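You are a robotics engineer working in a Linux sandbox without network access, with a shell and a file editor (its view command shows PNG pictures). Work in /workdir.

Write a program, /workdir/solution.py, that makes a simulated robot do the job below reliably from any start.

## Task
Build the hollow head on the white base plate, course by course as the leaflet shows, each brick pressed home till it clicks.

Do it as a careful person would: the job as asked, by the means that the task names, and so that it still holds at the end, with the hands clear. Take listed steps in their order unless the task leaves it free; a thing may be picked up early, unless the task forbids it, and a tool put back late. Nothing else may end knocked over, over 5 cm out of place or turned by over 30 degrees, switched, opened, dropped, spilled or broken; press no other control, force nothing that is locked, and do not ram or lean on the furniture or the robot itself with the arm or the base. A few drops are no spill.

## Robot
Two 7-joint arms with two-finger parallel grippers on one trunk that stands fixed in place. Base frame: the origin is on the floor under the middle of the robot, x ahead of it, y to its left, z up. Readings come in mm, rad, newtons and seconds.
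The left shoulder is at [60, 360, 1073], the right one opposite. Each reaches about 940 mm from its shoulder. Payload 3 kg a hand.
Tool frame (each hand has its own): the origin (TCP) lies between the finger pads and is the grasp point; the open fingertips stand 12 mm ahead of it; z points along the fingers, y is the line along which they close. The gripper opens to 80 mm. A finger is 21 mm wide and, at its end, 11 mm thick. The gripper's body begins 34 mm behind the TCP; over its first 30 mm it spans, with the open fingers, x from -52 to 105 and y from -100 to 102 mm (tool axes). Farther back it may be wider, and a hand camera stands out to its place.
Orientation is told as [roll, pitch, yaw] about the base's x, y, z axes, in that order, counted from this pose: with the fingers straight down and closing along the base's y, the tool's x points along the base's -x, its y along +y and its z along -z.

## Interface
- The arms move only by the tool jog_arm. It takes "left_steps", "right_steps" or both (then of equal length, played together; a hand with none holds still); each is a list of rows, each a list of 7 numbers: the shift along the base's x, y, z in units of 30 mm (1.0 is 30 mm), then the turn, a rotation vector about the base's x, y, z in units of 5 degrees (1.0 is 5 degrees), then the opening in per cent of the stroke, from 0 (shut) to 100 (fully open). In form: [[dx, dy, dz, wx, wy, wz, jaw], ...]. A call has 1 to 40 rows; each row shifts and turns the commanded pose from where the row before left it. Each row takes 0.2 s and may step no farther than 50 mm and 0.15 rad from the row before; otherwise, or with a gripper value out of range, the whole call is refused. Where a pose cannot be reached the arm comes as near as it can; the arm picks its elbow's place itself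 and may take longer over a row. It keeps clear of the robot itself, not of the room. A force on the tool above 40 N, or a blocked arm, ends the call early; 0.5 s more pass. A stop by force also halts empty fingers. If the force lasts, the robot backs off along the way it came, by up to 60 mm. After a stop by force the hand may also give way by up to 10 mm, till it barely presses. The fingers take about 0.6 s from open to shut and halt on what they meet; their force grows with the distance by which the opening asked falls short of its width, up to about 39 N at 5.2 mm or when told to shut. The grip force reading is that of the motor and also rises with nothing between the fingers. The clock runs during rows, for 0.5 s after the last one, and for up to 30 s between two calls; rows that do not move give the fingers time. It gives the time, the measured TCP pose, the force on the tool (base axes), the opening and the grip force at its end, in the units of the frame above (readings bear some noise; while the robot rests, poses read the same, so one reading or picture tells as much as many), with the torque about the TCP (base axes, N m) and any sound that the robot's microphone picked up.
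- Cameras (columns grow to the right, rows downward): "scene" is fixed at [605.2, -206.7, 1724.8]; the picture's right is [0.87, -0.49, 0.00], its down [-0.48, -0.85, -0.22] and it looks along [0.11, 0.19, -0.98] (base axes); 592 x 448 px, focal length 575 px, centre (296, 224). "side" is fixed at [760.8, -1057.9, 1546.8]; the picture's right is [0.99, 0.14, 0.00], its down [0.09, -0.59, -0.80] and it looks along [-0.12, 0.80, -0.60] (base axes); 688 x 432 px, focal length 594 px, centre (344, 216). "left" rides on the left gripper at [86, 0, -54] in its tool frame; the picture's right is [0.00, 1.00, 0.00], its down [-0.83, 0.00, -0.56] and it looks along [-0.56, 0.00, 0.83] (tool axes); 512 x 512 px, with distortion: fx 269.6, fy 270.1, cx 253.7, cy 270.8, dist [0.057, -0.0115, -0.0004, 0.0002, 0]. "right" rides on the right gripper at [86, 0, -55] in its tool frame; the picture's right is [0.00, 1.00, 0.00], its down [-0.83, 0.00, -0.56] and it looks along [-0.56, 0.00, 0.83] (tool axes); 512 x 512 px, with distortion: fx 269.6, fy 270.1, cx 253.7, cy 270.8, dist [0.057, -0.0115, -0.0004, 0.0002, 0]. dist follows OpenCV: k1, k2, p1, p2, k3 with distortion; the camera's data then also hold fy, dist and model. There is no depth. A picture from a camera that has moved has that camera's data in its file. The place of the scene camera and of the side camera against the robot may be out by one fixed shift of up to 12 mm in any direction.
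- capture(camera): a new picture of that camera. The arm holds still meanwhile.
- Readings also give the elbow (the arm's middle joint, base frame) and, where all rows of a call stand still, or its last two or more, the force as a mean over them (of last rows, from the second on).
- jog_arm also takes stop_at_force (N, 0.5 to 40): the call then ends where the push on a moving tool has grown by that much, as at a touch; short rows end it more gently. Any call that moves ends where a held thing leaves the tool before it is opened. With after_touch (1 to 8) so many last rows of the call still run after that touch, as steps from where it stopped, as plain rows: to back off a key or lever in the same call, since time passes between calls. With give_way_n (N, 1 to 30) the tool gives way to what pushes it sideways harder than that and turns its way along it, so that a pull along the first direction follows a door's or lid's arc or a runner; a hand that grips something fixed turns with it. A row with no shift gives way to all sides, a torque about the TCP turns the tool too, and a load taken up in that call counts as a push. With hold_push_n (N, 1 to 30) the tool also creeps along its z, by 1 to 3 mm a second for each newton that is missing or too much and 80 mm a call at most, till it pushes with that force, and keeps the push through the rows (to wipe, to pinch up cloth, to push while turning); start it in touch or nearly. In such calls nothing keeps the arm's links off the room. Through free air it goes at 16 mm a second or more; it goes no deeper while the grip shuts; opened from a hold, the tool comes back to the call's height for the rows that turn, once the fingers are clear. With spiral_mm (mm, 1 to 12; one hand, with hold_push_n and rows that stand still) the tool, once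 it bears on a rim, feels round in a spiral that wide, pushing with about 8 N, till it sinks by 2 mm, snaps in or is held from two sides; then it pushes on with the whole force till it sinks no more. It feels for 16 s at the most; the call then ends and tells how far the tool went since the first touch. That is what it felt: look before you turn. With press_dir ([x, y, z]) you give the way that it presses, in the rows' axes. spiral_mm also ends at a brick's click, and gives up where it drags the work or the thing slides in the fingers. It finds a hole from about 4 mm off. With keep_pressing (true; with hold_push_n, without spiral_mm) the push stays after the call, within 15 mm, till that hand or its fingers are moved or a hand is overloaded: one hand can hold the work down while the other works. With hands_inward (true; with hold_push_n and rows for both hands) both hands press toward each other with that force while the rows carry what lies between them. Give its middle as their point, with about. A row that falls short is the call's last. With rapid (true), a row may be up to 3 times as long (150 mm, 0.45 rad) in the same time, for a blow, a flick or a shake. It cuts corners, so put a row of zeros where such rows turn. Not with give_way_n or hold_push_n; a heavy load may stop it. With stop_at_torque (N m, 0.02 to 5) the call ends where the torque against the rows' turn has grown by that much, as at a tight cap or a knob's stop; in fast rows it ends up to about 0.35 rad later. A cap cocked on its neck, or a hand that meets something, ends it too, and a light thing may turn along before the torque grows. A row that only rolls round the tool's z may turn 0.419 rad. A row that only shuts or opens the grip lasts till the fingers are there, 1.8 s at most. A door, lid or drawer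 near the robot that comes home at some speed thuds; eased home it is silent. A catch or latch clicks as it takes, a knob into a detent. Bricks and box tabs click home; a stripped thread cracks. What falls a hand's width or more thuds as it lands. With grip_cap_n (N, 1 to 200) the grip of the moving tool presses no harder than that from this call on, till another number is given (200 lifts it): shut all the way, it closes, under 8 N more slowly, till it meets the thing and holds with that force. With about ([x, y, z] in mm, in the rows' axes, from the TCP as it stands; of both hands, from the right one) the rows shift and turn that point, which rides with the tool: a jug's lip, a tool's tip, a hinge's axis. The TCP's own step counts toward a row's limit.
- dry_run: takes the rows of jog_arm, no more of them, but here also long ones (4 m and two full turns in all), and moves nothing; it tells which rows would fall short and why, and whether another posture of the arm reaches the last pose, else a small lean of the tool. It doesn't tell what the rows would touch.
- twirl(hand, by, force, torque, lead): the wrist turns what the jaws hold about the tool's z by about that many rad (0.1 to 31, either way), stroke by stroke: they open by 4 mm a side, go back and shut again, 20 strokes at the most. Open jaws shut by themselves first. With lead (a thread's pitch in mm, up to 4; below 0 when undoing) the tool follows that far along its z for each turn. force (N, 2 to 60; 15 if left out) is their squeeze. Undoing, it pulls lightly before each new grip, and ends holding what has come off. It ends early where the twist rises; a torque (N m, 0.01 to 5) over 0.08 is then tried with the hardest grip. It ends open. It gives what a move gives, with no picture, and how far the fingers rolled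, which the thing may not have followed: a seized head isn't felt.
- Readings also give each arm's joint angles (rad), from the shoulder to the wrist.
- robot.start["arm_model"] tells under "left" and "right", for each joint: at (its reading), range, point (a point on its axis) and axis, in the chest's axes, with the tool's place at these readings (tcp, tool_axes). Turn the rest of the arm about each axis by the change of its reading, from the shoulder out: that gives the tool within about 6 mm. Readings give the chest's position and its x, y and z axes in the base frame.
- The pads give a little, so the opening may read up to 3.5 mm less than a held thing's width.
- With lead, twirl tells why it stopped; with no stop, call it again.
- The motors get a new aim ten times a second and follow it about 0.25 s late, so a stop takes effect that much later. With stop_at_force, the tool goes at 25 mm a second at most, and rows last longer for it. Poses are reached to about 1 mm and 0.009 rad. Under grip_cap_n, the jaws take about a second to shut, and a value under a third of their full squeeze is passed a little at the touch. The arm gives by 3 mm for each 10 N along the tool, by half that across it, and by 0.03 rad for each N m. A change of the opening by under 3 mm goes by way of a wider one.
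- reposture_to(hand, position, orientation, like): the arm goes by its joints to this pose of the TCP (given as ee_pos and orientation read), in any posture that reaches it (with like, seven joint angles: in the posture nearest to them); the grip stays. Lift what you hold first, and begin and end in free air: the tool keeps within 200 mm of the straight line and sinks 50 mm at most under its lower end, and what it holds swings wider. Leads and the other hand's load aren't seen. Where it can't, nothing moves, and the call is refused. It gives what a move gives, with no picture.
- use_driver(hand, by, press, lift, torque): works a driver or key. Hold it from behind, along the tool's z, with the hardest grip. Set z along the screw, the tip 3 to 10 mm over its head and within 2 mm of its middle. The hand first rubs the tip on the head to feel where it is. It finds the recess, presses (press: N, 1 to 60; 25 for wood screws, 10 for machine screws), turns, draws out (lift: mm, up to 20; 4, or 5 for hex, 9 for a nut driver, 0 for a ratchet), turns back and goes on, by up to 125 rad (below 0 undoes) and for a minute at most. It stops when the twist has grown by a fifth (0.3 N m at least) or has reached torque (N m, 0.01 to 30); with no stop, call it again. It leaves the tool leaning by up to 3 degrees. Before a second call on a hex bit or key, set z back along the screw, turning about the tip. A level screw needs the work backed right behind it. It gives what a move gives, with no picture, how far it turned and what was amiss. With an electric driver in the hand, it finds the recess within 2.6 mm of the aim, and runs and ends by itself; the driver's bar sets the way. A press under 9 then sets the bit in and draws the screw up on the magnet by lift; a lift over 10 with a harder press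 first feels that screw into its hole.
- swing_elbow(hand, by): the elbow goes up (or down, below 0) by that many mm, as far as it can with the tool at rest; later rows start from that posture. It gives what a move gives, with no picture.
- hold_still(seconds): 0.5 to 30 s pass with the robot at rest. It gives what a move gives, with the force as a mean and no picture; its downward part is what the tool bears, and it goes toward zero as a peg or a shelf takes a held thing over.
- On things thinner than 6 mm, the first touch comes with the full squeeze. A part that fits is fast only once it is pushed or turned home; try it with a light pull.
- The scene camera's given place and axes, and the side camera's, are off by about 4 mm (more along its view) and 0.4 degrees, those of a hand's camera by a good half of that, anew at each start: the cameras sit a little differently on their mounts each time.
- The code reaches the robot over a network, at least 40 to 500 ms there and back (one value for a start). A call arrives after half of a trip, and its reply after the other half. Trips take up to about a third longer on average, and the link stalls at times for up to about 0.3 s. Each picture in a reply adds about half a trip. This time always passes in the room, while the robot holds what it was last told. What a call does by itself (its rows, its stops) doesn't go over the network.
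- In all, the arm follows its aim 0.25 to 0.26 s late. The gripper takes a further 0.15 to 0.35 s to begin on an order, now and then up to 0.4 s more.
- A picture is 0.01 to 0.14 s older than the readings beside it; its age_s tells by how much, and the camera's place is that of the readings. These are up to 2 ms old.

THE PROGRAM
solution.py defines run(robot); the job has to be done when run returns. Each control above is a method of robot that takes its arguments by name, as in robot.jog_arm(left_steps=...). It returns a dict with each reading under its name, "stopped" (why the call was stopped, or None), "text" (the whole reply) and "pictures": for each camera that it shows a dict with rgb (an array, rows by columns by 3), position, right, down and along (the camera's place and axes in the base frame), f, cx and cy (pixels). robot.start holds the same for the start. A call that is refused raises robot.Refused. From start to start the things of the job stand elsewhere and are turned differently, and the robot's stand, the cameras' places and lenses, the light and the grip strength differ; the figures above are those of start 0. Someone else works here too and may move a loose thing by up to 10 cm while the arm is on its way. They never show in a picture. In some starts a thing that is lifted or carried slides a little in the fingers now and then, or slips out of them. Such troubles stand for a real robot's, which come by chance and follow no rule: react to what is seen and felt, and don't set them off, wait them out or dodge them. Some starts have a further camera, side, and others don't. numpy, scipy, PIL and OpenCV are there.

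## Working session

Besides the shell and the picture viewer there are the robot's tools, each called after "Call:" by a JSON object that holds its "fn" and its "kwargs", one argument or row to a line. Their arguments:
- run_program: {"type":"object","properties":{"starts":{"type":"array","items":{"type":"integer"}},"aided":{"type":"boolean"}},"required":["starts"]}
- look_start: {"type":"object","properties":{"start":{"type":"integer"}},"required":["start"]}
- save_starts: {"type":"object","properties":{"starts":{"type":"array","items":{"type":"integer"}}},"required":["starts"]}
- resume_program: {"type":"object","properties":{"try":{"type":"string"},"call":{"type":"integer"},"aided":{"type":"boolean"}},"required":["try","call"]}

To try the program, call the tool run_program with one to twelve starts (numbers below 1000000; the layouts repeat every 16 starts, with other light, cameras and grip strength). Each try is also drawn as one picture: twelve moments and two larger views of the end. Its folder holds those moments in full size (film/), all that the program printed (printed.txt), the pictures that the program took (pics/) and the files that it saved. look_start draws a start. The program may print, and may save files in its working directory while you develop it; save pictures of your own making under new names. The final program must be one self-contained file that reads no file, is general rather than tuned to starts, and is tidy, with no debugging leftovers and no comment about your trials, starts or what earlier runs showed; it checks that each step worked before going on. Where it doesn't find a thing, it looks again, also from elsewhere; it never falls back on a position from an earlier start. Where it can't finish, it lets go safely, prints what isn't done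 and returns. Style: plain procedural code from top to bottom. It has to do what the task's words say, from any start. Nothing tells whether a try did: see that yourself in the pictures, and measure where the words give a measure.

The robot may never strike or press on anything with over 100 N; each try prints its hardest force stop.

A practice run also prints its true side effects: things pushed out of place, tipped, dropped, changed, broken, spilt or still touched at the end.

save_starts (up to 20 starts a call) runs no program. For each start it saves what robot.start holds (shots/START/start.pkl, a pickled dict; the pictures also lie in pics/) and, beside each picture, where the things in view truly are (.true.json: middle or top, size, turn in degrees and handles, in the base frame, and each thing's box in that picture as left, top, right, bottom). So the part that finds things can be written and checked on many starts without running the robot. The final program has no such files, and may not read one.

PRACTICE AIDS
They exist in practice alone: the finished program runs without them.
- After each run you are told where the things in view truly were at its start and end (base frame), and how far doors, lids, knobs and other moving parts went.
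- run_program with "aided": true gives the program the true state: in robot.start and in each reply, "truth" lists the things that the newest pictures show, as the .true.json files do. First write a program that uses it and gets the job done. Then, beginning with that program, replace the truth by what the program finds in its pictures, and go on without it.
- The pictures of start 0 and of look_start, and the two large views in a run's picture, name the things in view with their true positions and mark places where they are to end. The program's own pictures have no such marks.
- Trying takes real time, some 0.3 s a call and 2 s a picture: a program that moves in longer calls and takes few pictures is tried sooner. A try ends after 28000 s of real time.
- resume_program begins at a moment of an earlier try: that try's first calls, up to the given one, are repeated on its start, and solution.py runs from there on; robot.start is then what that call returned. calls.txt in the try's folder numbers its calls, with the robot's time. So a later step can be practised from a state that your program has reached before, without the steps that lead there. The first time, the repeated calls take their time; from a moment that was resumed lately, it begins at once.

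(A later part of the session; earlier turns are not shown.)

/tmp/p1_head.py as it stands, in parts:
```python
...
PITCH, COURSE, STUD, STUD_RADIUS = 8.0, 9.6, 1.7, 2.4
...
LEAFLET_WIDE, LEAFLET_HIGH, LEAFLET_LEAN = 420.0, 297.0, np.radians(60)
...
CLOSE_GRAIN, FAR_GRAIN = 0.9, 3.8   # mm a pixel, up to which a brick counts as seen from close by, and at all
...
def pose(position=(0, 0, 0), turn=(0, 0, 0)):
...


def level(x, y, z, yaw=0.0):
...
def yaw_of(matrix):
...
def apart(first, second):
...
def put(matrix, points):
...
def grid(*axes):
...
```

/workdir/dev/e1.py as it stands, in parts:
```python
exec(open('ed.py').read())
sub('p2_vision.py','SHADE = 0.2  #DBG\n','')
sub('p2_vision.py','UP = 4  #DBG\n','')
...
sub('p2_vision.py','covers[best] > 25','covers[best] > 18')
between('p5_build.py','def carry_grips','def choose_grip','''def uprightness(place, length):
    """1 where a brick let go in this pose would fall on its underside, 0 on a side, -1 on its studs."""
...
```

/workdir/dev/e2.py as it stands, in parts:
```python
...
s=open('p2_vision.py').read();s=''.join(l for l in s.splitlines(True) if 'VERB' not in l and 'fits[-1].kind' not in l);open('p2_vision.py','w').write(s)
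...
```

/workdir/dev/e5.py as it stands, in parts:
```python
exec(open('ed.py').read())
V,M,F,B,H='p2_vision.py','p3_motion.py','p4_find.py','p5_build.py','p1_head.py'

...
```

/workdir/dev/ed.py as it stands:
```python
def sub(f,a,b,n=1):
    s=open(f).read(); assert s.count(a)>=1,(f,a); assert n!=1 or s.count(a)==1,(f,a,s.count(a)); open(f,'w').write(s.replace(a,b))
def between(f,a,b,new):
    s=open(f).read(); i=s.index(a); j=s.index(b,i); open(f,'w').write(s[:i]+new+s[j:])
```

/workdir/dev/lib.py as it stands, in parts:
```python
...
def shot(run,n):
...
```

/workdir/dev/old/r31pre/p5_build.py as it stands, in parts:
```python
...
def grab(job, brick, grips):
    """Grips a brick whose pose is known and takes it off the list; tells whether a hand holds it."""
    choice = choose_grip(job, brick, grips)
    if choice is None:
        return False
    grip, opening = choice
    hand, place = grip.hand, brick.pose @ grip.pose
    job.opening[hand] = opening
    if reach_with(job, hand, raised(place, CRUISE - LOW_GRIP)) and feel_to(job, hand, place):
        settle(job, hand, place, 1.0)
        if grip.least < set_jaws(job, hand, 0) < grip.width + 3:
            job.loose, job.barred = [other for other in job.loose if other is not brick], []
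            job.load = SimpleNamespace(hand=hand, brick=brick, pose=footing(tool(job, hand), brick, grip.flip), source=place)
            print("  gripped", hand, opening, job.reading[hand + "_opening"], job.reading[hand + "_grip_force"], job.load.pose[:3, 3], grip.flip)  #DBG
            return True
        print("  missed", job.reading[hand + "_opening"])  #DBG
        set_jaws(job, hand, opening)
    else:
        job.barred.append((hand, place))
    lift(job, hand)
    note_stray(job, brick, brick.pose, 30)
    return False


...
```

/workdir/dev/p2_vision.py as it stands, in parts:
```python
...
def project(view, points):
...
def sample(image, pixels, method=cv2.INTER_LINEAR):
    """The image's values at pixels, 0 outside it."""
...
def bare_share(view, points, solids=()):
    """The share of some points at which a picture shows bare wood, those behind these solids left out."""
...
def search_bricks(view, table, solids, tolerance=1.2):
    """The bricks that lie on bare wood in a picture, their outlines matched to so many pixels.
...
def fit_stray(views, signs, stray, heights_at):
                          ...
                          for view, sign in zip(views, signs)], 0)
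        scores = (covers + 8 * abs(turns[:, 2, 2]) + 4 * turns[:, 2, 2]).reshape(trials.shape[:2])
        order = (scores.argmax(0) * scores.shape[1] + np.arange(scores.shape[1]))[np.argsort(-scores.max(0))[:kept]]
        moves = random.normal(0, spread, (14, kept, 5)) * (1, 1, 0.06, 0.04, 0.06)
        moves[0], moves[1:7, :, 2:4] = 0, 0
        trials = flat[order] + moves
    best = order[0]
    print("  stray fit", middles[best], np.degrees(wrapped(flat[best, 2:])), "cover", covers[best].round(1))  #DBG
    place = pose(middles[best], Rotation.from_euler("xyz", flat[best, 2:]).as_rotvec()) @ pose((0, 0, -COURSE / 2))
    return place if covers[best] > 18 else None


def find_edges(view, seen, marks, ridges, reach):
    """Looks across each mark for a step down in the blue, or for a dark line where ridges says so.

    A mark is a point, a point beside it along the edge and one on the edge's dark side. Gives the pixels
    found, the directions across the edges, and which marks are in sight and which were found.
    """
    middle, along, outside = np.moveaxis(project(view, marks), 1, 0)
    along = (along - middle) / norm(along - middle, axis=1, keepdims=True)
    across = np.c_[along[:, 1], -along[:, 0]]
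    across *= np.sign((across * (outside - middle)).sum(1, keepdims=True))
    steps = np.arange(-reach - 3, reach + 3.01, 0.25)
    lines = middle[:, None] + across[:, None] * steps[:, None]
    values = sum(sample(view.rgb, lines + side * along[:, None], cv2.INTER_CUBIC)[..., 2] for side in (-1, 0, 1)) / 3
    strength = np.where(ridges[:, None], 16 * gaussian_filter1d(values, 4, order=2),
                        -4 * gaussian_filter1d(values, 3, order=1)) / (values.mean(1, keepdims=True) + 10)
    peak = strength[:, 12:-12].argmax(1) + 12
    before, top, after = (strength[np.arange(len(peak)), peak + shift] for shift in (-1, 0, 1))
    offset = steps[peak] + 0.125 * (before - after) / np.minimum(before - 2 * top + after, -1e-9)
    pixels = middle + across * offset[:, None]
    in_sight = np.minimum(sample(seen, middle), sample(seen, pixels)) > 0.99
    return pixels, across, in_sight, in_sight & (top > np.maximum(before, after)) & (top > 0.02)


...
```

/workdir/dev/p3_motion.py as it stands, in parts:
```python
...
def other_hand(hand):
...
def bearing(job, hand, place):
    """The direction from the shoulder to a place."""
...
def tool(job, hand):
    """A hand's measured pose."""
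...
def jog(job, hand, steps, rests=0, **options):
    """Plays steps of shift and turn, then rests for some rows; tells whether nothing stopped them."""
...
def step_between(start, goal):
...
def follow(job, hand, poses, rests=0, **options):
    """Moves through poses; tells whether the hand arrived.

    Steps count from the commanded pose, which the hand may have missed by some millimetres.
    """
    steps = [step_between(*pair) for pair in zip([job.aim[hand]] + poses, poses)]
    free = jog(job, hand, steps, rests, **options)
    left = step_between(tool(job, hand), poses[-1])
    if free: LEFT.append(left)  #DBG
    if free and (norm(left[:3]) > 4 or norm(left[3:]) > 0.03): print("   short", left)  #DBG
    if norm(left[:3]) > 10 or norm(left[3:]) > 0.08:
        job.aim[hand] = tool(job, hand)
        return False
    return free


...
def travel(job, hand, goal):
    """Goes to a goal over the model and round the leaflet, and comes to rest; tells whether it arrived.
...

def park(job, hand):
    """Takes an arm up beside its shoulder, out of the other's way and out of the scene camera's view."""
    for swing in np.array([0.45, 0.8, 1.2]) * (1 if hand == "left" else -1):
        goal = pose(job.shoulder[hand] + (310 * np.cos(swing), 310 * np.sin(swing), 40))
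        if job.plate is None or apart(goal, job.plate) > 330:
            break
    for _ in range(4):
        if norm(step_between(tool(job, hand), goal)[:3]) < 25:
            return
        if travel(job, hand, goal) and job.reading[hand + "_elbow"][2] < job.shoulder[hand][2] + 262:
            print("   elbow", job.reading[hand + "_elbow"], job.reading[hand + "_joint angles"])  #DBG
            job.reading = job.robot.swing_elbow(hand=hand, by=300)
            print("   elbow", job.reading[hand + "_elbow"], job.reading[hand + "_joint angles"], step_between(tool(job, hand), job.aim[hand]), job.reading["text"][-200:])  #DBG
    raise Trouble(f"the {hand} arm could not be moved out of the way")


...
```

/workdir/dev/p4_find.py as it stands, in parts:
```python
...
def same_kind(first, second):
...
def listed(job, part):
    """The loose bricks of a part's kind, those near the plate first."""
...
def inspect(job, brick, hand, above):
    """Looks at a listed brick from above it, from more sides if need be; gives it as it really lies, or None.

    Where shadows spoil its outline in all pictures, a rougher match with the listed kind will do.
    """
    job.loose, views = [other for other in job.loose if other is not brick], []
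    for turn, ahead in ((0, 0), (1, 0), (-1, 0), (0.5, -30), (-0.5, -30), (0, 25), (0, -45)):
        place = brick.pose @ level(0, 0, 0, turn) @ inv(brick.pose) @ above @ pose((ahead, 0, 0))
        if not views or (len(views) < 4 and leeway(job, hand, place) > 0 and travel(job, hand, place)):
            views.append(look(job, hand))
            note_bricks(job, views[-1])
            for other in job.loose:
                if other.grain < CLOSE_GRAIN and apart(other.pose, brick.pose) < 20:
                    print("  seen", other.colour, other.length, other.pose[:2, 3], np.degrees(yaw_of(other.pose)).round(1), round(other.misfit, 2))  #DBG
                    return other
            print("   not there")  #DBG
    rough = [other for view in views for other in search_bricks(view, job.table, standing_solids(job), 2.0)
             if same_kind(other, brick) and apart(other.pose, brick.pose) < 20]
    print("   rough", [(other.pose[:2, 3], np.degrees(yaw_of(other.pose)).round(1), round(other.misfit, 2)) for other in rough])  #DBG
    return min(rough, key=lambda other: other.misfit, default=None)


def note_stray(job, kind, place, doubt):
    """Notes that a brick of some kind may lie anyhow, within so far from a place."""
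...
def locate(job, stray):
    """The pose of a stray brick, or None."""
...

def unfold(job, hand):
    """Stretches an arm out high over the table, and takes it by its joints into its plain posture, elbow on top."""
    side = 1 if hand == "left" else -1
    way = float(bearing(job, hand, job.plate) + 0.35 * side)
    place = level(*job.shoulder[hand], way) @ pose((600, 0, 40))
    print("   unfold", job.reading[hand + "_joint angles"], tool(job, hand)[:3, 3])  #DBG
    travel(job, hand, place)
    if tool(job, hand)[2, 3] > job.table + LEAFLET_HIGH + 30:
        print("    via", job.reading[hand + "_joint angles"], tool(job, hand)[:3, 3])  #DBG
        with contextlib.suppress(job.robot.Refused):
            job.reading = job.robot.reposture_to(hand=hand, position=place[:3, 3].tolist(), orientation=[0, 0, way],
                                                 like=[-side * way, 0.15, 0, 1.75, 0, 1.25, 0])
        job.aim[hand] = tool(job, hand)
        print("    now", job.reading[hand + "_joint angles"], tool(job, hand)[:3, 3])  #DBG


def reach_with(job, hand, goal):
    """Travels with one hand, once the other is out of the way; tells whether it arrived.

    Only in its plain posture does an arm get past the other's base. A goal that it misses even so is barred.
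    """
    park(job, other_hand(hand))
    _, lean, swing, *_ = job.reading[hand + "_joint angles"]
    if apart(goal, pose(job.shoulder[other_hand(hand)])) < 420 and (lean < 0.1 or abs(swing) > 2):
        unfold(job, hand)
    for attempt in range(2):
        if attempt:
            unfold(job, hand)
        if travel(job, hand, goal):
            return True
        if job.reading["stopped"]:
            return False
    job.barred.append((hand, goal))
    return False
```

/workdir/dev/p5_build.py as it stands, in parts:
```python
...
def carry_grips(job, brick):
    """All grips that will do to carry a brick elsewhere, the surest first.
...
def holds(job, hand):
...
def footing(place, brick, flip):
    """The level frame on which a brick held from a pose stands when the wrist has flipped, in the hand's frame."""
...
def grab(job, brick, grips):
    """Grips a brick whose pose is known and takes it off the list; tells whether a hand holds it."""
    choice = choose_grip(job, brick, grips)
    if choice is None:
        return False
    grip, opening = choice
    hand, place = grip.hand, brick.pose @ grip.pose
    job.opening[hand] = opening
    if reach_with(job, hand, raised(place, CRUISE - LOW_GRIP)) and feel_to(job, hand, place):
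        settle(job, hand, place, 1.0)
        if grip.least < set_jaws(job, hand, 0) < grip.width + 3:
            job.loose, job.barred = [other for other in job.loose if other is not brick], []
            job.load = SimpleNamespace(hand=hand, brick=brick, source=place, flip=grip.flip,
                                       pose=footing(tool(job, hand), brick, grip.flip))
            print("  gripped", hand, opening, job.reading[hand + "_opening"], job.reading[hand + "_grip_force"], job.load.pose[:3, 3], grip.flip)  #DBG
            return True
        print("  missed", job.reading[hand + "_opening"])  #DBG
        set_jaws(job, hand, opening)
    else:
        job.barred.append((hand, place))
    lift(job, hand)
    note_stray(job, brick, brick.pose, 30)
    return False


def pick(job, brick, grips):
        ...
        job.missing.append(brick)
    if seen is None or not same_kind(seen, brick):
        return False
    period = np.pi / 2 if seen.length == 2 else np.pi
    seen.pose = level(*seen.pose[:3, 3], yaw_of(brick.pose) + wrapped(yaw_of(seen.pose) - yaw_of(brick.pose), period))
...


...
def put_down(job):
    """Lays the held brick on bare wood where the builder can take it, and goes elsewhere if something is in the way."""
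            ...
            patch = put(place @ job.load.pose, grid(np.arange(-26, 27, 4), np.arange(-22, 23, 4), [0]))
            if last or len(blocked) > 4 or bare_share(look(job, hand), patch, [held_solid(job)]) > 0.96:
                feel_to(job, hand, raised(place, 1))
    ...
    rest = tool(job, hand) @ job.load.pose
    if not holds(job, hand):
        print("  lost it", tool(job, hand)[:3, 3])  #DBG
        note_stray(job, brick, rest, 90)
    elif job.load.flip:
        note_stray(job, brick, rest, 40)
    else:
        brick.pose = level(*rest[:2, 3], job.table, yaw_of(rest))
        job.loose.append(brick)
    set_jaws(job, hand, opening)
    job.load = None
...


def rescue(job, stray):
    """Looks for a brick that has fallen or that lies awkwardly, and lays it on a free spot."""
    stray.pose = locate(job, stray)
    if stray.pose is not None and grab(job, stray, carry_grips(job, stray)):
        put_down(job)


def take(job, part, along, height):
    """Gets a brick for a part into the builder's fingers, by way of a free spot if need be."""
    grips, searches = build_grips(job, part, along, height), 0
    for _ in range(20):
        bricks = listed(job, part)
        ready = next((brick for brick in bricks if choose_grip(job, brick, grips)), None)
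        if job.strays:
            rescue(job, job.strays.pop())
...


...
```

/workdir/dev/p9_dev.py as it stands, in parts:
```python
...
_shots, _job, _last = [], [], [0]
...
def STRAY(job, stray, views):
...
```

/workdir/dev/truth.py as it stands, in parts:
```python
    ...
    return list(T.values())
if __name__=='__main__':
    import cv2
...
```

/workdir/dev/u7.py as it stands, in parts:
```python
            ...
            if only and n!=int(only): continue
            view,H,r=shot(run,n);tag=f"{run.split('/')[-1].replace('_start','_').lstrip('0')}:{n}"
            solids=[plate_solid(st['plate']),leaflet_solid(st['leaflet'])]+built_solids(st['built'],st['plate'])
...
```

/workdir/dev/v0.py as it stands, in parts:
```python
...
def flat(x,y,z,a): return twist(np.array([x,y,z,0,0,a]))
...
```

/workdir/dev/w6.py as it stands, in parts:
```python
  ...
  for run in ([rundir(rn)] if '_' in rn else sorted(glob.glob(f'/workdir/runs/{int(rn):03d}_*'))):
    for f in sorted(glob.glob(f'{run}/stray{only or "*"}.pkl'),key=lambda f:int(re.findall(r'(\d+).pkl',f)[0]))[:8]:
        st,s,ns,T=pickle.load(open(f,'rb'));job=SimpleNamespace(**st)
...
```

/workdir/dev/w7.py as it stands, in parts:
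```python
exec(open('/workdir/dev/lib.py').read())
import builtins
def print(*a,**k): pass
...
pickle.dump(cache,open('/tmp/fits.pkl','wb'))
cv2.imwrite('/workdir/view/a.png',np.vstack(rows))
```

```bash
cd /workdir/dev; python3 - <<'E'
import pickle,numpy as np
np.set_printoptions(linewidth=200,suppress=True,precision=2)
for k,c,r,m,l in pickle.load(open('/workdir/runs/031_start100/shots.pkl','rb')):
    if 30<k<75: print(k,c,np.array(r['left_joint angles']),np.array(r['left_ee_pos']).round(),np.array(r['left_orientation']))
st=pickle.load(open('/workdir/shots/100/start.pkl','rb')) if __import__('os').path.exists('/workdir/shots/100/start.pkl') else pickle.load(open(sorted(__import__('glob').glob('/workdir/shots/*/start.pkl'))[0],'rb'))
print(np.array(st['arm_model']['left']['range']))
E
python3 - <<'E'
import pickle,numpy as np,glob
# distribution of j5, j6 in past real runs
J=[]
for f in sorted(glob.glob('/workdir/runs/02[89]_*/shots.pkl')+glob.glob('/workdir/runs/03[01]_*/shots.pkl')):
    S=pickle.load(open(f,'rb'))
    j=np.array([r[h+'_joint angles'] for k,c,r,m,l in S for h in('left','right')])
    print(f.split('/')[3],'min j6',j[:,5].min().round(2),'max|j5|',abs(j[:,4]).max().round(2),end='; ')
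E
```

```text
32 left [ 1.    0.13 -0.41  2.78  0.2   0.26 -3.32] [384. 164. 818.] [ 0.   -0.01  2.56]
34 left [ 1.04  0.08 -0.58  2.85  0.18  0.22 -2.36] [386. 216. 819.] [-0.    0.01 -2.65]
36 left [ 1.08  0.03 -0.67  2.93  0.1   0.19 -1.81] [368. 236. 819.] [ 0.01  0.   -2.12]
38 left [ 1.36  0.07 -0.65  2.86  0.2   0.23 -1.07] [340. 143. 822.] [ 0.   -0.   -1.59]
40 left [ 1.49  0.18 -0.9   2.78  0.51  0.29  0.11] [393. 192. 820.] [0.   0.   0.01]
42 left [ 2.47  0.09 -1.65  2.98  0.47  0.19  0.9 ] [300. 168. 818.] [ 0.   -0.    0.55]
44 left [ 2.11  0.15 -1.26  2.88  0.64  0.26  1.32] [319. 147. 820.] [-0.    0.    1.08]
46 left [ 1.75 -0.14 -1.42  2.99 -0.67  0.23 -2.74] [319. 208. 821.] [ 0.   -0.    2.56]
48 left [ 1.83 -0.04 -1.26  2.97 -0.15  0.18 -1.94] [318. 178. 820.] [ 0.   -0.01 -2.65]
50 left [ 1.82  0.08 -1.27  2.92  0.39  0.21  1.25] [358. 220. 819.] [0.   0.   1.08]
63 left [ 0.65  0.41 -0.3   2.29 -2.88 -0.48  0.62] [386. 217. 820.] [ 0.   -0.   -2.65]
65 left [ 0.9   0.41 -0.65  2.41 -2.58 -0.47  0.8 ] [367. 235. 820.] [-0.   -0.   -2.12]
67 left [ 1.29  0.5  -0.8   2.36 -2.4  -0.55  1.44] [340. 143. 819.] [-0.   -0.   -1.59]
[[-2.86  2.86]
 [-1.73  1.73]
 [-2.86  2.86]
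 [ 0.1   3.04]
 [-2.86  2.86]
 [-0.58  3.12]
 [-3.65  2.08]]
028_start104 min j6 0.15 max|j5| 1.06; 028_start105 min j6 0.11 max|j5| 0.86; 028_start107 min j6 0.06 max|j5| 0.82; 028_start109 min j6 0.14 max|j5| 1.4; 028_start110 min j6 0.04 max|j5| 0.87; 028_start111 min j6 0.01 max|j5| 0.77; 028_start112 min j6 0.1 max|j5| 1.28; 028_start115 min j6 0.03 max|j5| 0.67; 028_start120 min j6 0.16 max|j5| 1.23; 028_start123 min j6 0.11 max|j5| 0.92; 028_start125 min j6 0.2 max|j5| 1.35; 028_start141 min j6 0.15 max|j5| 1.47; 029_start109 min j6 0.15 max|j5| 1.28; 029_start110 min j6 0.04 max|j5| 1.26; 029_start125 min j6 0.15 max|j5| 1.31; 029_start126 min j6 0.03 max|j5| 0.92; 029_start136 min j6 0.15 max|j5| 0.96; 029_start139 min j6 0.11 max|j5| 0.96; 029_start141 min j6 0.14 max|j5| 1.15; 029_start157 min j6 0.14 max|j5| 1.03; 030_start100 min j6 -0.1 max|j5| 0.77; 030_start101 min j6 -0.04 max|j5| 1.24; 030_start102 min j6 0.06 max|j5| 1.01; 030_start103 min j6 0.05 max|j5| 1.08; 030_start106 min j6 0.04 max|j5| 1.13; 030_start108 min j6 0.08 max|j5| 0.68; 030_start113 min j6 0.15 max|j5| 1.16; 030_start114 min j6 0.16 max|j5| 0.89; 031_start100 min j6 -0.57 max|j5| 2.88; 031_start101 min j6 -0.58 max|j5| 2.84; 031_start103 min j6 0.06 max|j5| 2.75; 031_start106 min j6 0.04 max|j5| 2.29; 
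```

```bash
cd /workdir/dev; cat > w8.py <<'E'
exec(open('/workdir/dev/lib.py').read())
import builtins,os
def print(*a,**k): pass
# gathers labelled strays: (tag, colour, length, pose, views-file-list)
cache={}
try: cache=pickle.load(open('/tmp/lab.pkl','rb'))
except Exception: pass
MIRROR = pose((0, 0, COURSE)) @ pose(turn=(np.pi, 0, 0))
for run in sorted(glob.glob('/workdir/runs/0[23]*_*')):
    for f in sorted(glob.glob(f'{run}/stray*.pkl')):
        n=int(re.findall(r'(\d+).pkl',f)[0]);tag=f"{run.split('/')[-1].replace('_start','_').lstrip('0')}:{n}"
        if tag in cache or int(tag[:2])<int(sys.argv[1]): continue
        try: st,s,ns,T=pickle.load(open(f,'rb'))
        except Exception: continue
        job=SimpleNamespace(**st)
        T=[t for t in T if abs(t['size'][0]-8*s.length)<1 and t['centre'][2]>700]
        if os.path.exists(f'{run}/true{n}.pkl'):
            P=pickle.load(open(f'{run}/true{n}.pkl','rb'))
        elif not T or n>1500: cache[tag]=None;continue
        else:
            try:
                views=[shot(run,k)[0] for k in ns];look_round=lambda job,spot:views;STRAY=lambda *a:0
                P=locate(job,s)
            except Exception as e: builtins.print(tag,e);P=None
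            t=P is not None and min(T,key=lambda t:norm(t['centre']-put(P,(0,0,5.6))))
            if P is None or norm(t['centre']-put(P,(0,0,5.6)))>4: cache[tag]=None;continue
            if abs(P[2,2])>.6 and (P[2,2]>0)!=(t['tilt']<90): P=P@MIRROR
        cache[tag]=(run,ns,s.colour,s.length,P,job.table)
        builtins.print(tag,s.colour,s.length,P[2,2].round(2),(put(P,(0,0,4.8))[2]-job.table).round(),end='; ',flush=True)
        pickle.dump(cache,open('/tmp/lab.pkl','wb'))
E
timeout 570 python3 w8.py 30
```

```text
30_100:186 black 6 1.0 19.0; 30_100:248 black 6 1.0 19.0; 30_100:339 black 6 1.0 20.0; 30_100:417 black 6 1.0 19.0; 30_100:481 black 4 1.0 29.0; 30_100:594 black 4 0.99 7.0; 30_101:133 black 4 1.0 10.0; 30_101:251 black 6 1.0 19.0; 30_102:419 yellow 2 0.99 30.0; 30_102:482 yellow 2 1.0 30.0; 30_103:103 yellow 4 1.0 10.0; 30_103:258 black 4 1.0 10.0; 30_103:335 black 6 1.0 19.0; 30_103:453 black 6 -1.0 6.0; 30_103:479 black 6 -1.0 6.0; 30_103:59 yellow 4 1.0 10.0; 30_106:1048 black 2 0.82 33.0; 30_106:184 black 4 1.0 10.0; 30_106:251 black 4 1.0 10.0; 30_106:343 black 6 1.0 19.0; 30_106:402 black 6 1.0 5.0; 30_106:519 black 4 1.0 29.0; 30_106:889 black 4 1.0 5.0; 30_106:960 yellow 2 0.99 30.0; 30_108:160 black 6 0.94 18.0; 30_108:245 black 6 -1.0 10.0; 30_113:116 black 4 1.0 5.0; 30_113:180 black 4 0.98 8.0; 30_113:312 black 6 1.0 19.0; 30_113:388 black 6 1.0 19.0; 30_113:489 black 4 1.0 29.0; 30_113:512 black 4 1.0 29.0; 30_113:587 black 4 1.0 29.0; 30_114:169 black 4 1.0 10.0; 30_114:307 black 6 1.0 20.0; 31_100:50 black 2 1.0 5.0; 31_101:129 yellow 2 -0.98 7.0; 31_101:166 yellow 2 -0.98 7.0; 31_101:203 yellow 2 0.07 9.0; 31_101:234 yellow 2 1.0 6.0; 31_101:255 black 6 1.0 5.0; 31_101:283 black 6 -1.0 6.0; 31_101:320 black 6 0.15 12.0; 31_101:357 black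 6 1.0 5.0; 31_101:377 yellow 3 1.0 6.0; 31_101:52 yellow 2 1.0 6.0; 31_101:91 yellow 2 -0.98 7.0; 31_103:129 black 2 1.0 5.0; 31_103:149 yellow 4 1.0 6.0; 31_103:181 yellow 4 0.99 6.0; 31_103:220 yellow 4 -0.99 7.0; 31_103:260 yellow 4 0.09 9.0; 31_103:290 yellow 4 1.0 6.0; 31_103:311 black 4 1.0 5.0; 31_103:339 black 4 1.0 5.0; 31_103:377 black 4 0.0 8.0; 31_103:412 black 4 -1.0 6.0; 31_103:443 black 4 -0.99 6.0; 31_103:481 black 4 0.01 8.0; 31_103:510 black 4 1.0 5.0; 31_103:52 black 2 1.0 5.0; 31_103:91 black 2 -0.99 6.0; 31_106:50 yellow 2 1.0 6.0; 
```

```bash
cd /workdir/dev; cat > w9.py <<'E'
exec(open('/workdir/dev/lib.py').read())
import builtins
def print(*a,**k): pass
lab={k:v for k,v in pickle.load(open('/tmp/lab.pkl','rb')).items() if v}
MIRROR = pose((0, 0, COURSE)) @ pose(turn=(np.pi, 0, 0))
def load(tag):
    run,ns,colour,length,P,table=lab[tag]
    return [shot(run,k)[0] for k in ns],colour,length,P
if __name__=='__main__':
  rows=[]
  for tag in sys.argv[1:]:
    views,colour,length,P=load(tag)
    c=put(P,(0,0,COURSE/2));flat=abs(P[2,2])>.6
    Q=P if P[2,2]>0 else P@MIRROR
    G=grid(np.arange(-20,20,.25),np.arange(-11,11,.25),[COURSE+STUD/2]).reshape(160,88,3)
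    ims=[np.log(sample(v.rgb,project(v,put(Q,G)),cv2.INTER_CUBIC).mean(-1).clip(0)+8) for v in views]
    def show(i):
        m=np.median(i[56:104,20:68]);return (128+(i-m)*200).clip(0,255).astype('u1')
    ims=(ims+[ims[-1]]*10)[:10]
    rows.append(np.hstack([show(i) for i in ims]+[show(np.mean(ims,0))]));cv2.putText(rows[-1],f'{tag} {colour} {P[2,2]:.1f}',(2,12),0,.45,0,1)
  cv2.imwrite('/workdir/view/a.png',np.vstack(rows))
E
python3 w9.py 31_101:52 31_101:91 31_103:52 31_103:91 31_103:149 31_103:220 31_103:311 31_103:412
```

```text
(no output)
```

View /workdir/view/a.png

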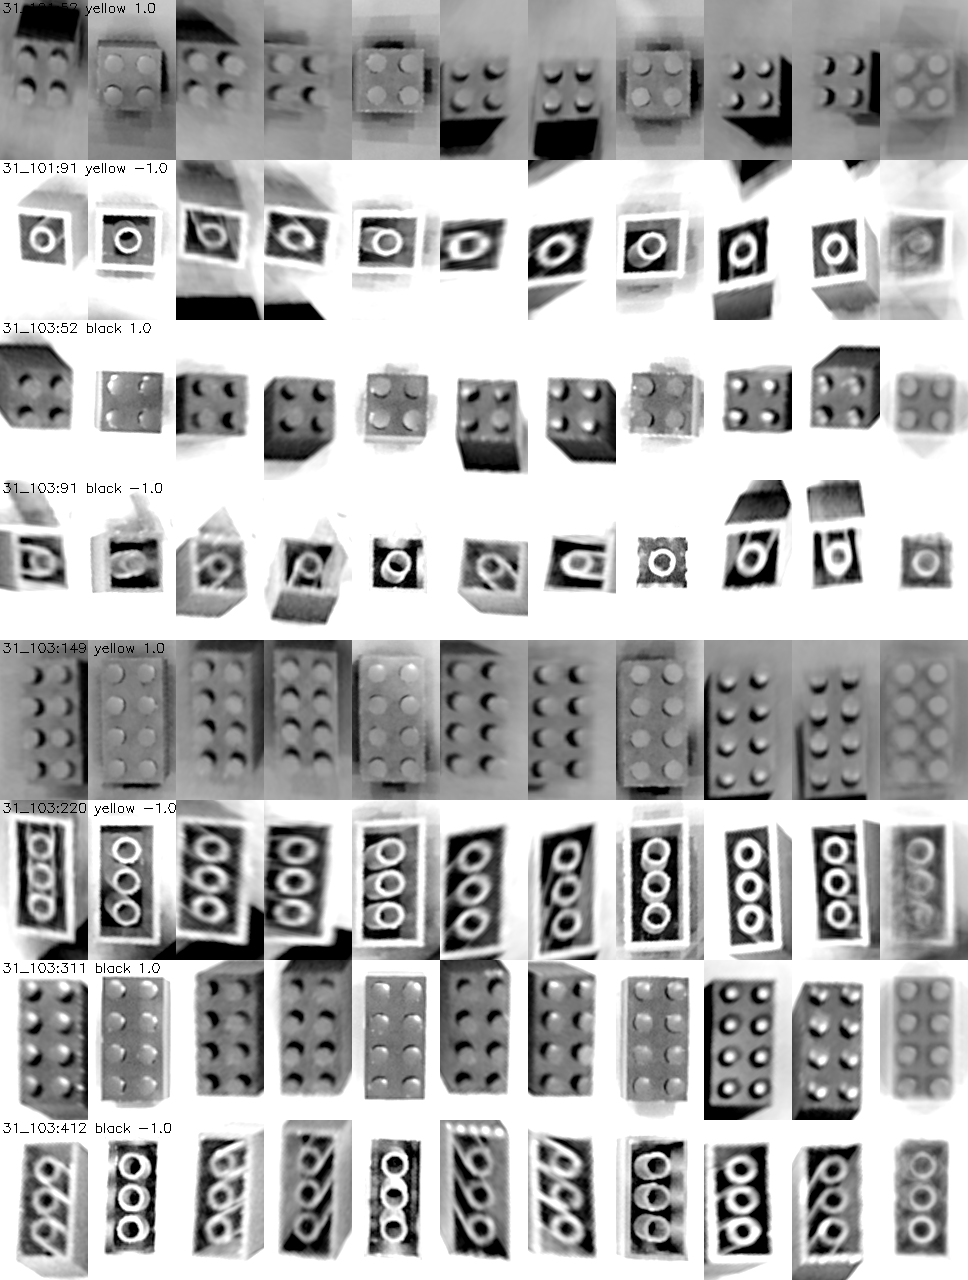

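```bash
cd /workdir/dev; cat > w10.py <<'E'
exec(open('/workdir/dev/w9.py').read().split("if __name__")[0])
MIRROR = pose((0, 0, COURSE+STUD), (np.pi, 0, 0))
def tubes_seen(views, place, length, mode):
    angles, near = np.arange(12) * np.pi / 6, np.arange(-3, 3.1, 0.5)
    rings = np.multiply.outer((1.0, 2.85, 4.6), np.c_[np.cos(angles), np.sin(angles), 0 * angles])
    tubes = grid(near, near, [0])[:, None] + grid((np.arange(1, length) - length / 2) * PITCH, [0], [0])
    marks = [0]
    for view in views:
        eye = put(inv(place), view.camera[:3, 3])
        if -eye[2] > 0.35 * norm(eye):
            inner, rim, outer = sample(view.light, project(view, put(place, tubes[:, :, None] + rings[:, None, None]))).reshape(3, len(tubes), -1)
            if mode==0: marks.append((np.percentile(rim, 25, axis=1) - np.maximum(np.median(inner, 1), np.percentile(outer,40, axis=1))).max())
            if mode==1: marks.append((np.percentile(rim, 25, axis=1) - np.median(inner, 1)).max())
            if mode==2: marks.append(np.percentile(np.minimum(rim-inner,rim-outer), 40, axis=1).max())
    return np.mean(sorted(marks)[-3:])
res=[]
for tag in lab:
    views,colour,length,P=load(tag)
    res.append((P[2,2],tag,colour,length,[(tubes_seen(views,P,length,m),tubes_seen(views,P@MIRROR,length,m)) for m in range(3)]))
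up=np.array([r[4] for r in res if r[0]>.6]);builtins.print('upright: true-face max',up[:,:,0].max(0),'studs face sorted tail',np.sort(up[:,:,1],0)[-4:].T)
for r in sorted(res,key=lambda r:r[0]):
    if r[0]<.6: builtins.print(round(r[0],1),r[1],r[2],r[3],np.array(r[4]).ravel())
E
time python3 w10.py
```

```text
upright: true-face max [0. 0. 0.] studs face sorted tail [[0.06 0.06 0.18 0.26]
 [0.52 0.52 0.53 0.6 ]
 [0.02 0.03 0.03 0.04]]
-1.0 30_103:479 black 6 [0.79 0.   0.87 0.   0.51 0.  ]
-1.0 30_108:245 black 6 [0.63 0.   0.75 0.   0.47 0.  ]
-1.0 31_101:283 black 6 [0.65 0.   0.95 0.   0.48 0.  ]
-1.0 30_103:453 black 6 [0.74 0.   0.78 0.   0.46 0.  ]
-1.0 31_103:412 black 4 [0.73 0.   0.94 0.   0.54 0.  ]
-1.0 31_103:443 black 4 [0.72 0.   0.86 0.   0.58 0.  ]
-1.0 31_103:91 black 2 [0.78 0.   0.83 0.   0.65 0.  ]
-1.0 31_103:220 yellow 4 [0.62 0.   0.62 0.   0.52 0.  ]
-1.0 31_101:129 yellow 2 [0.75 0.   0.76 0.   0.63 0.  ]
-1.0 31_101:91 yellow 2 [0.58 0.   0.64 0.   0.55 0.  ]
-1.0 31_101:166 yellow 2 [0.67 0.   0.72 0.   0.53 0.  ]
0.0 31_103:377 black 4 [ 0.11 -0.02  0.18  0.32  0.06 -0.02]
0.0 31_103:481 black 4 [ 0.05 -0.07  0.13  0.11  0.05 -0.05]
0.1 31_101:203 yellow 2 [ 0.04 -0.01  0.06  0.07  0.05 -0.03]
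0.1 31_103:260 yellow 4 [ 0.03 -0.02  0.03  0.07  0.03 -0.03]
0.1 31_101:320 black 6 [ 0.06 -0.03  0.13  0.34  0.03 -0.02]
real	0m28.841s
user	0m27.310s
sys	0m1.207s
```

```bash
cd /workdir/dev; cat > e2.py <<'E'
exec(open('ed.py').read())
sub('p2_vision.py','def find_edges(','''def tubes_seen(views, place, length):
    """How plainly pictures show the bright rims of the tubes in the underside of a brick at about this pose."""
    angles, near, marks = np.arange(12) * np.pi / 6, np.arange(-3, 3.1, 0.5), []
    rings = np.multiply.outer((1.0, 2.85, 4.6), np.c_[np.cos(angles), np.sin(angles), 0 * angles])
    tubes = grid(near, near, [0])[:, None] + grid((np.arange(1, length) - length / 2) * PITCH, [0], [0])
    points = put(place, tubes[:, :, None] + rings[:, None, None])
    for view in views:
        eye = put(inv(place), view.camera[:3, 3])
        if -eye[2] > 0.35 * norm(eye):
            inner, rim, outer = sample(view.light, project(view, points)).reshape(3, len(tubes), -1)
            marks.append(np.percentile(rim - np.maximum(inner, outer), 40, axis=1).max())
    return np.median(marks or [0])


def right_way_round(views, place, length):
    """A brick's pose, turned over if the pictures show its hollow on the other side; its outline hardly tells that."""
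    over = place @ pose((0, 0, COURSE + STUD), (np.pi, 0, 0))
    lead = tubes_seen(views, over, length) - tubes_seen(views, place, length)
    print("   tubes", round(lead, 2), place[2, 2].round(2))  #DBG
    return over if lead > 0.03 + 0.2 * abs(place[2, 2]) else place


def find_edges(''')
sub('p2_vision.py','''    place = pose(middles[best], Rotation.from_euler("xyz", flat[best, 2:]).as_rotvec()) @ pose((0, 0, -COURSE / 2))
    return place if covers[best] > 18 else None
''','''    place = pose(middles[best], Rotation.from_euler("xyz", flat[best, 2:]).as_rotvec()) @ pose((0, 0, -COURSE / 2))
    return right_way_round(views, place, stray.length) if covers[best] > 18 else None
''')
sub('p4_find.py','''                    return other
            print("   not there")''','''                    other.pose = right_way_round(views[-1:], other.pose, other.length)
                    return other
            print("   not there")''')
sub('p5_build.py','''    if seen is None or not same_kind(seen, brick):
        return False
''','''    elif seen.pose[2, 2] < 0:
        note_stray(job, seen, seen.pose, 20)
    if seen is None or seen.pose[2, 2] < 0 or not same_kind(seen, brick):
        return False
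''')
sub('p5_build.py','''    if not holds(job, hand):
        print("  lost it", tool(job, hand)[:3, 3])  #DBG
        note_stray(job, brick, rest, 90)
    elif job.load.flip:
        note_stray(job, brick, rest, 40)
    else:
        brick.pose = level(*rest[:2, 3], job.table, yaw_of(rest))
        job.loose.append(brick)
''','''    if not holds(job, hand): print("  lost it", tool(job, hand)[:3, 3])  #DBG
    if holds(job, hand) and brick.pose[2, 2] > 0.8:
        brick.pose = level(*rest[:2, 3], job.table, yaw_of(rest))
        job.loose.append(brick)
    else:
        note_stray(job, brick, rest, 90)
''')
sub('p5_build.py','''            if last or len(blocked) > 4 or bare_share(''','''            blind = last or len(blocked) > 4 or place[2, 2] < 0.8
            if blind or bare_share(''')
sub('p5_build.py','''            job.load = SimpleNamespace(hand=hand, brick=brick, source=place, flip=grip.flip,
                                       pose=footing(tool(job, hand), brick, grip.flip))
''','''            job.load = SimpleNamespace(hand=hand, brick=brick, pose=footing(tool(job, hand), brick, grip.flip), source=place)
''')
between('p5_build.py','def rescue(','def take(','''def rescue(job, stray):
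    """Looks for a brick that has fallen or that lies awkwardly, and lays it on a free spot.

    If it isn't found but may be on the model, that is looked at from closer by.
    """
    place = locate(job, stray)
    if place is None and stray.doubt > 50 and apart(stray.pose, job.plate) < 160:
        note_stray(job, stray, job.plate, 50)
    stray.pose = place
    if place is not None and grab(job, stray, carry_grips(job, stray)):
        put_down(job)


''')
sub('p3_motion.py','''    steps = [step_between(*pair) for pair in zip([job.aim[hand]] + poses, poses)]
''','''    steps = [step_between(*pair) for pair in zip([job.aim[hand]] + poses, poses)]
    if norm(steps[0][:3]) > 49 or norm(steps[0][3:]) > 0.148:
        steps[:1] = [steps[0] / 2] * 2
''')
between('p4_find.py','def unfold(','def reach_with(','')
sub('p3_motion.py','def park(','''def wrist_over(job, hand):
    """Whether the wrist has turned over, as it may under a tilted hand; its range is small then."""
    *_, roll, bend, _ = job.reading[hand + "_joint angles"]
    return abs(roll) > 1.9 and bend < 0


def unfold(job, hand):
    """Stretches an arm out high over the table, and takes it by its joints into its plain posture, elbow on top."""
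    side, here = 1 if hand == "left" else -1, tool(job, hand)
    way = float(bearing(job, hand, job.plate) + 0.35 * side)
    place = level(*job.shoulder[hand], way) @ pose((600, 0, 40))
    print("   unfold", job.reading[hand + "_joint angles"], tool(job, hand)[:3, 3])  #DBG
    if wrist_over(job, hand):
        rise = np.r_[0, 0, place[2, 3] - here[2, 3], level(0, 0, 0, bearing(job, hand, here))[:3, 1] * -0.7]
        jog(job, hand, [rise / 12] * 12, 1)
    else:
        travel(job, hand, place)
    if tool(job, hand)[2, 3] > job.table + LEAFLET_HIGH + 30:
        print("    via", job.reading[hand + "_joint angles"], tool(job, hand)[:3, 3])  #DBG
        with contextlib.suppress(job.robot.Refused):
            job.reading = job.robot.reposture_to(hand=hand, position=place[:3, 3].tolist(), orientation=[0, 0, way],
                                                 like=[-side * way, 0.15, 0, 1.75, 0, 1.25, 0])
        job.aim[hand] = tool(job, hand)
        print("    now", job.reading[hand + "_joint angles"], tool(job, hand)[:3, 3])  #DBG


def park(''')
sub('p3_motion.py','''            return
        if travel(job, hand, goal) and job.reading''','''            return
        if wrist_over(job, hand):
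            unfold(job, hand)
        if travel(job, hand, goal) and job.reading''')
sub('p4_find.py','''    if apart(goal, pose(job.shoulder[other_hand(hand)])) < 420 and (lean < 0.1 or abs(swing) > 2):
''','''    across = apart(goal, pose(job.shoulder[other_hand(hand)])) < 420
    if wrist_over(job, hand) or (across and (lean < 0.1 or abs(swing) > 2)):
''')
E
python3 e2.py
cat > w11.py <<'E'
exec(open('/workdir/dev/w9.py').read().split("if __name__")[0])
R=[]
for tag in lab:
    views,colour,length,P=load(tag)
    over=P@pose((0, 0, COURSE+STUD), (np.pi, 0, 0))
    R.append((P[2,2],tubes_seen(views,P,length)-tubes_seen(views,over,length),[tubes_seen([v],P if P[2,2]<0 else over,length) for v in views]))
builtins.print('upright lead for over',np.sort([-r[1] for r in R if r[0]>.6])[-4:],'single',np.sort(sum([r[2] for r in R if r[0]>.6],[]))[-8:])
builtins.print('down',np.sort([r[1] for r in R if r[0]<-.6]),'single',np.sort(sum([r[2] for r in R if r[0]<-.6],[]))[:12])
builtins.print('side',np.sort([r[1] for r in R if abs(r[0])<.6]))
# all close looks of whole runs
M=[]
for run in sorted(glob.glob('/workdir/runs/029_*')):
    L=open(f'{run}/dbg.txt').read().splitlines();n=None;table=pickle.load(open(f'{run}/state0.pkl','rb'))['table']
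    for l in L:
        if l.startswith('  picture'): n=int(l.split()[1])
        m=re.match(r'  seen (\w+) (\d) \[ *([-\d.]+) +([-\d.]+) *\] ([-\d.]+)',l)
        if m:
            P=level(float(m[3]),float(m[4]),table,np.radians(float(m[5])))
            M.append(tubes_seen([shot(run,n)[0]],P@pose((0, 0, COURSE+STUD), (np.pi, 0, 0)),int(m[2])))
builtins.print(len(M),np.sort(M)[-8:])
E
time python3 w11.py
```

```text
upright lead for over [0.01 0.01 0.01 0.01] single [0.03 0.03 0.03 0.03 0.03 0.04 0.05 0.05]
down [0.18 0.21 0.22 0.24 0.26 0.28 0.29 0.3  0.33 0.39 0.4 ] single [0.03 0.05 0.06 0.07 0.08 0.09 0.1  0.11 0.13 0.13 0.14 0.14]
side [0.08 0.08 0.11 0.11 0.15]
188 [0.02 0.02 0.02 0.02 0.02 0.03 0.03 0.03]
real	0m35.285s
user	0m32.662s
sys	0m1.725s
```

```bash
cd /workdir/dev; python3 - <<'E'
exec(open('ed.py').read())
sub('p2_vision.py','return np.median(marks or [0])','return max(marks, default=0)')
sub('p2_vision.py','0.03 + 0.2 * abs','0.03 + 0.12 * abs')
s=open('w11.py').read().split('# all close')[0]+'''
# upside-down ones as the ordinary search would see them
for tag in lab:
    run,ns,colour,length,P,table=lab[tag]
    if P[2,2]>-.6: continue
    views=load(tag)[0];o=[]
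    for v in views:
        for b in search_bricks(v,table,[]):
            if apart(b.pose,P)<10 and b.grain<CLOSE_GRAIN: o.append((b.length,round(tubes_seen([v],b.pose@pose((0, 0, COURSE+STUD), (np.pi, 0, 0)),b.length),2)))
    builtins.print(tag,length,' '.join(f'{a}:{b:.2f}' for a,b in o))
'''
open('w12.py','w').write(s)
E
python3 w12.py
```

```text
upright lead for over [0.03 0.03 0.04 0.05] single [0.03 0.03 0.03 0.03 0.03 0.04 0.05 0.05]
down [0.55 0.58 0.6  0.61 0.63 0.64 0.65 0.68 0.71 0.74 0.83] single [0.03 0.05 0.06 0.07 0.08 0.09 0.1  0.11 0.13 0.13 0.14 0.14]
side [0.1  0.11 0.12 0.15 0.17]
30_103:453 6 6:0.04 6:0.15 6:0.26 6:0.22 6:0.13 6:0.20 6:0.39 6:0.27 6:0.52 6:0.19
30_103:479 6 6:0.09 6:0.43 6:0.24 6:0.28 6:0.63 6:0.18 6:0.24 6:0.58 6:0.51 6:0.27
30_108:245 6 
31_101:129 2 2:0.48 2:0.27 2:0.19 2:0.71 2:0.31 2:0.31 2:0.75 2:0.33 2:0.26
31_101:166 2 2:0.34 2:0.46 2:0.24 2:0.27 2:0.50 2:0.36 2:0.57 2:0.69 3:-0.04 2:0.49
31_101:283 6 6:0.19 6:0.60 6:0.23 6:0.21 6:0.35 6:0.30 6:0.24 6:0.45 6:0.41
31_101:91 2 2:0.41 2:0.52 2:0.19 2:0.34 2:0.43 2:0.34 2:0.46 2:0.61 2:0.52 2:0.59
31_103:220 4 4:0.21 4:0.45 4:0.26 4:0.30 4:0.41 4:0.36 4:0.37 4:0.62 4:0.63 4:0.51
31_103:412 4 4:0.23 4:0.65 4:0.18 4:0.09 4:0.54 4:0.15 4:0.24 4:0.40 4:0.54 4:0.20
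31_103:443 4 4:0.20 4:0.27 4:0.22 4:0.24 4:0.25 4:0.28 4:0.28 4:0.66 4:0.70 4:0.39
31_103:91 2 2:0.18 2:0.19 2:0.25 2:0.68 2:0.34 2:0.27 2:0.82
```

```bash
cd /workdir/dev; python3 mk.py dev 1 ../runs/031_start100/state0.pkl
```

```text
1711 lines
```

Call:
{"fn": "resume_program", "kwargs": {
  "try": "031_start100",
  "call": 67,
  "aided": true
}}

```text
start 100: the program ran to its end; ended at 232 s after 61 calls; force stops 0; side effects: none; picture: runs/032_start100/film.png
truly, at the start (base frame, mm): white base plate middle [512.0, 103.0, 742.0], turned 30.0 degrees; black two-by-four brick middle [670.0, -91.0, 746.0], turned -62.0 degrees; yellow two-by-four brick middle [489.0, 255.0, 746.0], turned -35.0 degrees; black two-by-four brick middle [641.0, -157.0, 746.0], turned 3.0 degrees; black two-by-four brick middle [744.0, -102.0, 746.0], turned -171.0 degrees; black two-by-six brick middle [570.0, 269.0, 746.0], turned 164.0 degrees; black two-by-six brick middle [524.0, -34.0, 746.0], turned -30.0 degrees; black two-by-six brick middle [538.0, 386.0, 746.0], turned 117.0 degrees; black two-by-six brick middle [597.0, -59.0, 746.0], turned 147.0 degrees; black two-by-four brick middle [696.0, 15.0, 746.0], turned 121.0 degrees; black two-by-four brick middle [542.0, 211.0, 746.0], turned -75.0 degrees; black two-by-four brick middle [405.0, 310.0, 746.0], turned 43.0 degrees; yellow two-by-two brick middle [423.0, 136.0, 746.0], turned -19.0 degrees; black two-by-two brick middle [341.0, 193.0, 746.0], turned -32.0 degrees; yellow two-by-two brick middle [660.0, 88.0, 746.0], turned 138.0 degrees; black two-by-four brick middle [403.0, 201.0, 746.0], turned -49.0 degrees
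truly, at the end (base frame, mm): white base plate middle [513.0, 104.0, 742.0], turned 30.0 degrees; black two-by-four brick middle [670.0, -91.0, 746.0], turned -62.0 degrees; yellow two-by-four brick middle [525.0, 83.0, 749.0], turned 30.0 degrees; black two-by-four brick middle [641.0, -157.0, 746.0], turned 3.0 degrees; black two-by-four brick middle [744.0, -102.0, 746.0], turned -171.0 degrees; black two-by-six brick middle [570.0, 269.0, 746.0], turned 164.0 degrees; black two-by-six brick middle [524.0, -34.0, 746.0], turned -30.0 degrees; black two-by-six brick middle [538.0, 386.0, 746.0], turned 117.0 degrees; black two-by-six brick middle [597.0, -59.0, 746.0], turned 147.0 degrees; black two-by-four brick middle [696.0, 15.0, 746.0], turned 121.0 degrees; black two-by-four brick middle [542.0, 211.0, 746.0], turned -75.0 degrees; black two-by-four brick middle [405.0, 310.0, 746.0], turned 43.0 degrees; yellow two-by-two brick middle [423.0, 136.0, 746.0], turned -19.0 degrees; black two-by-two brick middle [337.0, 271.0, 746.0], turned -10.0 degrees; yellow two-by-two brick middle [660.0, 88.0, 746.0], turned 138.0 degrees; black two-by-four brick middle [403.0, 201.0, 746.0], turned -49.0 degrees
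Stopped: limit.
1 of 18 bricks are pressed home.
```

```bash
cd /workdir/dev; grep -vE "^   plate|settled|picture|^    (press|off|eased)|Not done" ../runs/032_start100/dbg.txt | cut -c1-200 | head -20
cat > x_sab.py <<'E'
MIRROR = pose((0, 0, COURSE + STUD), (np.pi, 0, 0))
_build = build


def build(job, part):
    if not job.built:
        kinds = [("yellow", 2), ("black", 6), ("yellow", 3), ("black", 2), ("yellow", 4), ("black", 4)]
        for colour, length in _random.sample(kinds, 2):
            bricks = listed(job, SimpleNamespace(colour=colour, length=length))
            if not bricks:
                continue
            note_stray(job, bricks[0], bricks[0].pose, 25)
            for count in range(4):
                _last[0] = job.robot.n
                stray = job.strays.pop()
                P = locate(job, stray)
                print("  sabotage", job.robot.n, colour, length, None if P is None else P[2, 2].round(2))
                if P is None:
                    break
                if P[2, 2] < -0.8 or count == 3:
                    job.loose.append(SimpleNamespace(colour=colour, length=length, pose=level(*P[:2, 3], job.table, np.arctan2(P[1, 0], P[0, 0])), grain=2.0))
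                    break
                stray.pose = P @ MIRROR
                if grab(job, stray, carry_grips(job, stray)):
                    put_down(job)
        job.strays.clear()
        _last[0] = job.robot.n
        print("  sabotage done")
    _build(job, part)
E
DROP="(0.12, 0, 2, 9, 0.6)" EXTRA=x_sab.py python3 mk.py dev
```

```text
== part 0 yellow 4 call 0 t 133.9 loose 18 20:16:39
   unfold [1.272, 0.494, -0.777, 2.349, -2.436, -0.543, 1.475] [340.1 142.9 819.3]
   ! reach out of reach, approached as far as the arm can: row 8 (row 8: joint 1, 6 at its end (1 is at the shoulder); short by 10.0 mm and 0.017 rad)
   ! reach out of reach, approached as far as the arm can: row 7 (row 7: joint 6, 7 at its end (1 is at the shoulder); short by 30.0 mm and 0.122 rad)
   short [ 36.65  25.99 -44.16  -0.02   0.11   0.24]
   unfold [1.004, 0.473, -0.824, 2.204, -2.545, -0.571, 2.066] [452.9 228.8 859.3]
    via [2.559, 0.602, -2.615, 2.555, -2.047, -0.555, 1.504] [ 453.1  229.9 1112.8]
    now [0.276, 0.129, -0.115, 1.796, 0.019, 1.215, -0.014] [ 651.   260.8 1113. ]
  seen yellow 4 [489.18 255.06] 144.8 0.33
   tubes 0.01 1.0
  gripped left 34.0 14.9 26.2 [  0.14   0.12 -15.36] 0
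  plate [512.67 102.75] 29.92 end 0.41999999999999726
   ! None click
  clicked; bias [0.05 0.  ]
== part 1 black 4 call 59 t 227.1 loose 17 20:17:48
Stopped: limit.
   elbow [-134.1, 437.1, 1322.9] [0.18, -0.915, -0.503, 2.639, -0.4, 1.368, -0.056]
   elbow [-117.5, 354.1, 1343.7] [-0.138, -0.82, -0.257, 2.655, -0.194, 1.295, -0.26] [-1.67 -0.39 -0.52 -0.    0.   -0.  ]  [-0.093, -0.836, -0.295, 2.665, -0.227, 1.297, -0.23]
right_elbow: [-125.3, -368.0, 1343.4]
chest position: [-0.1, -0.2, 1073.0]
1740 lines
```

```bash
cd /workdir/dev; python3 - <<'E'
exec(open('ed.py').read())
sub('p3_motion.py','[:3, 1] * -0.7]','[:3, 1] * -0.9]')
E
DROP="(0.12, 0, 2, 9, 0.6)" EXTRA=x_sab.py python3 mk.py dev
```

```text
1740 lines
```

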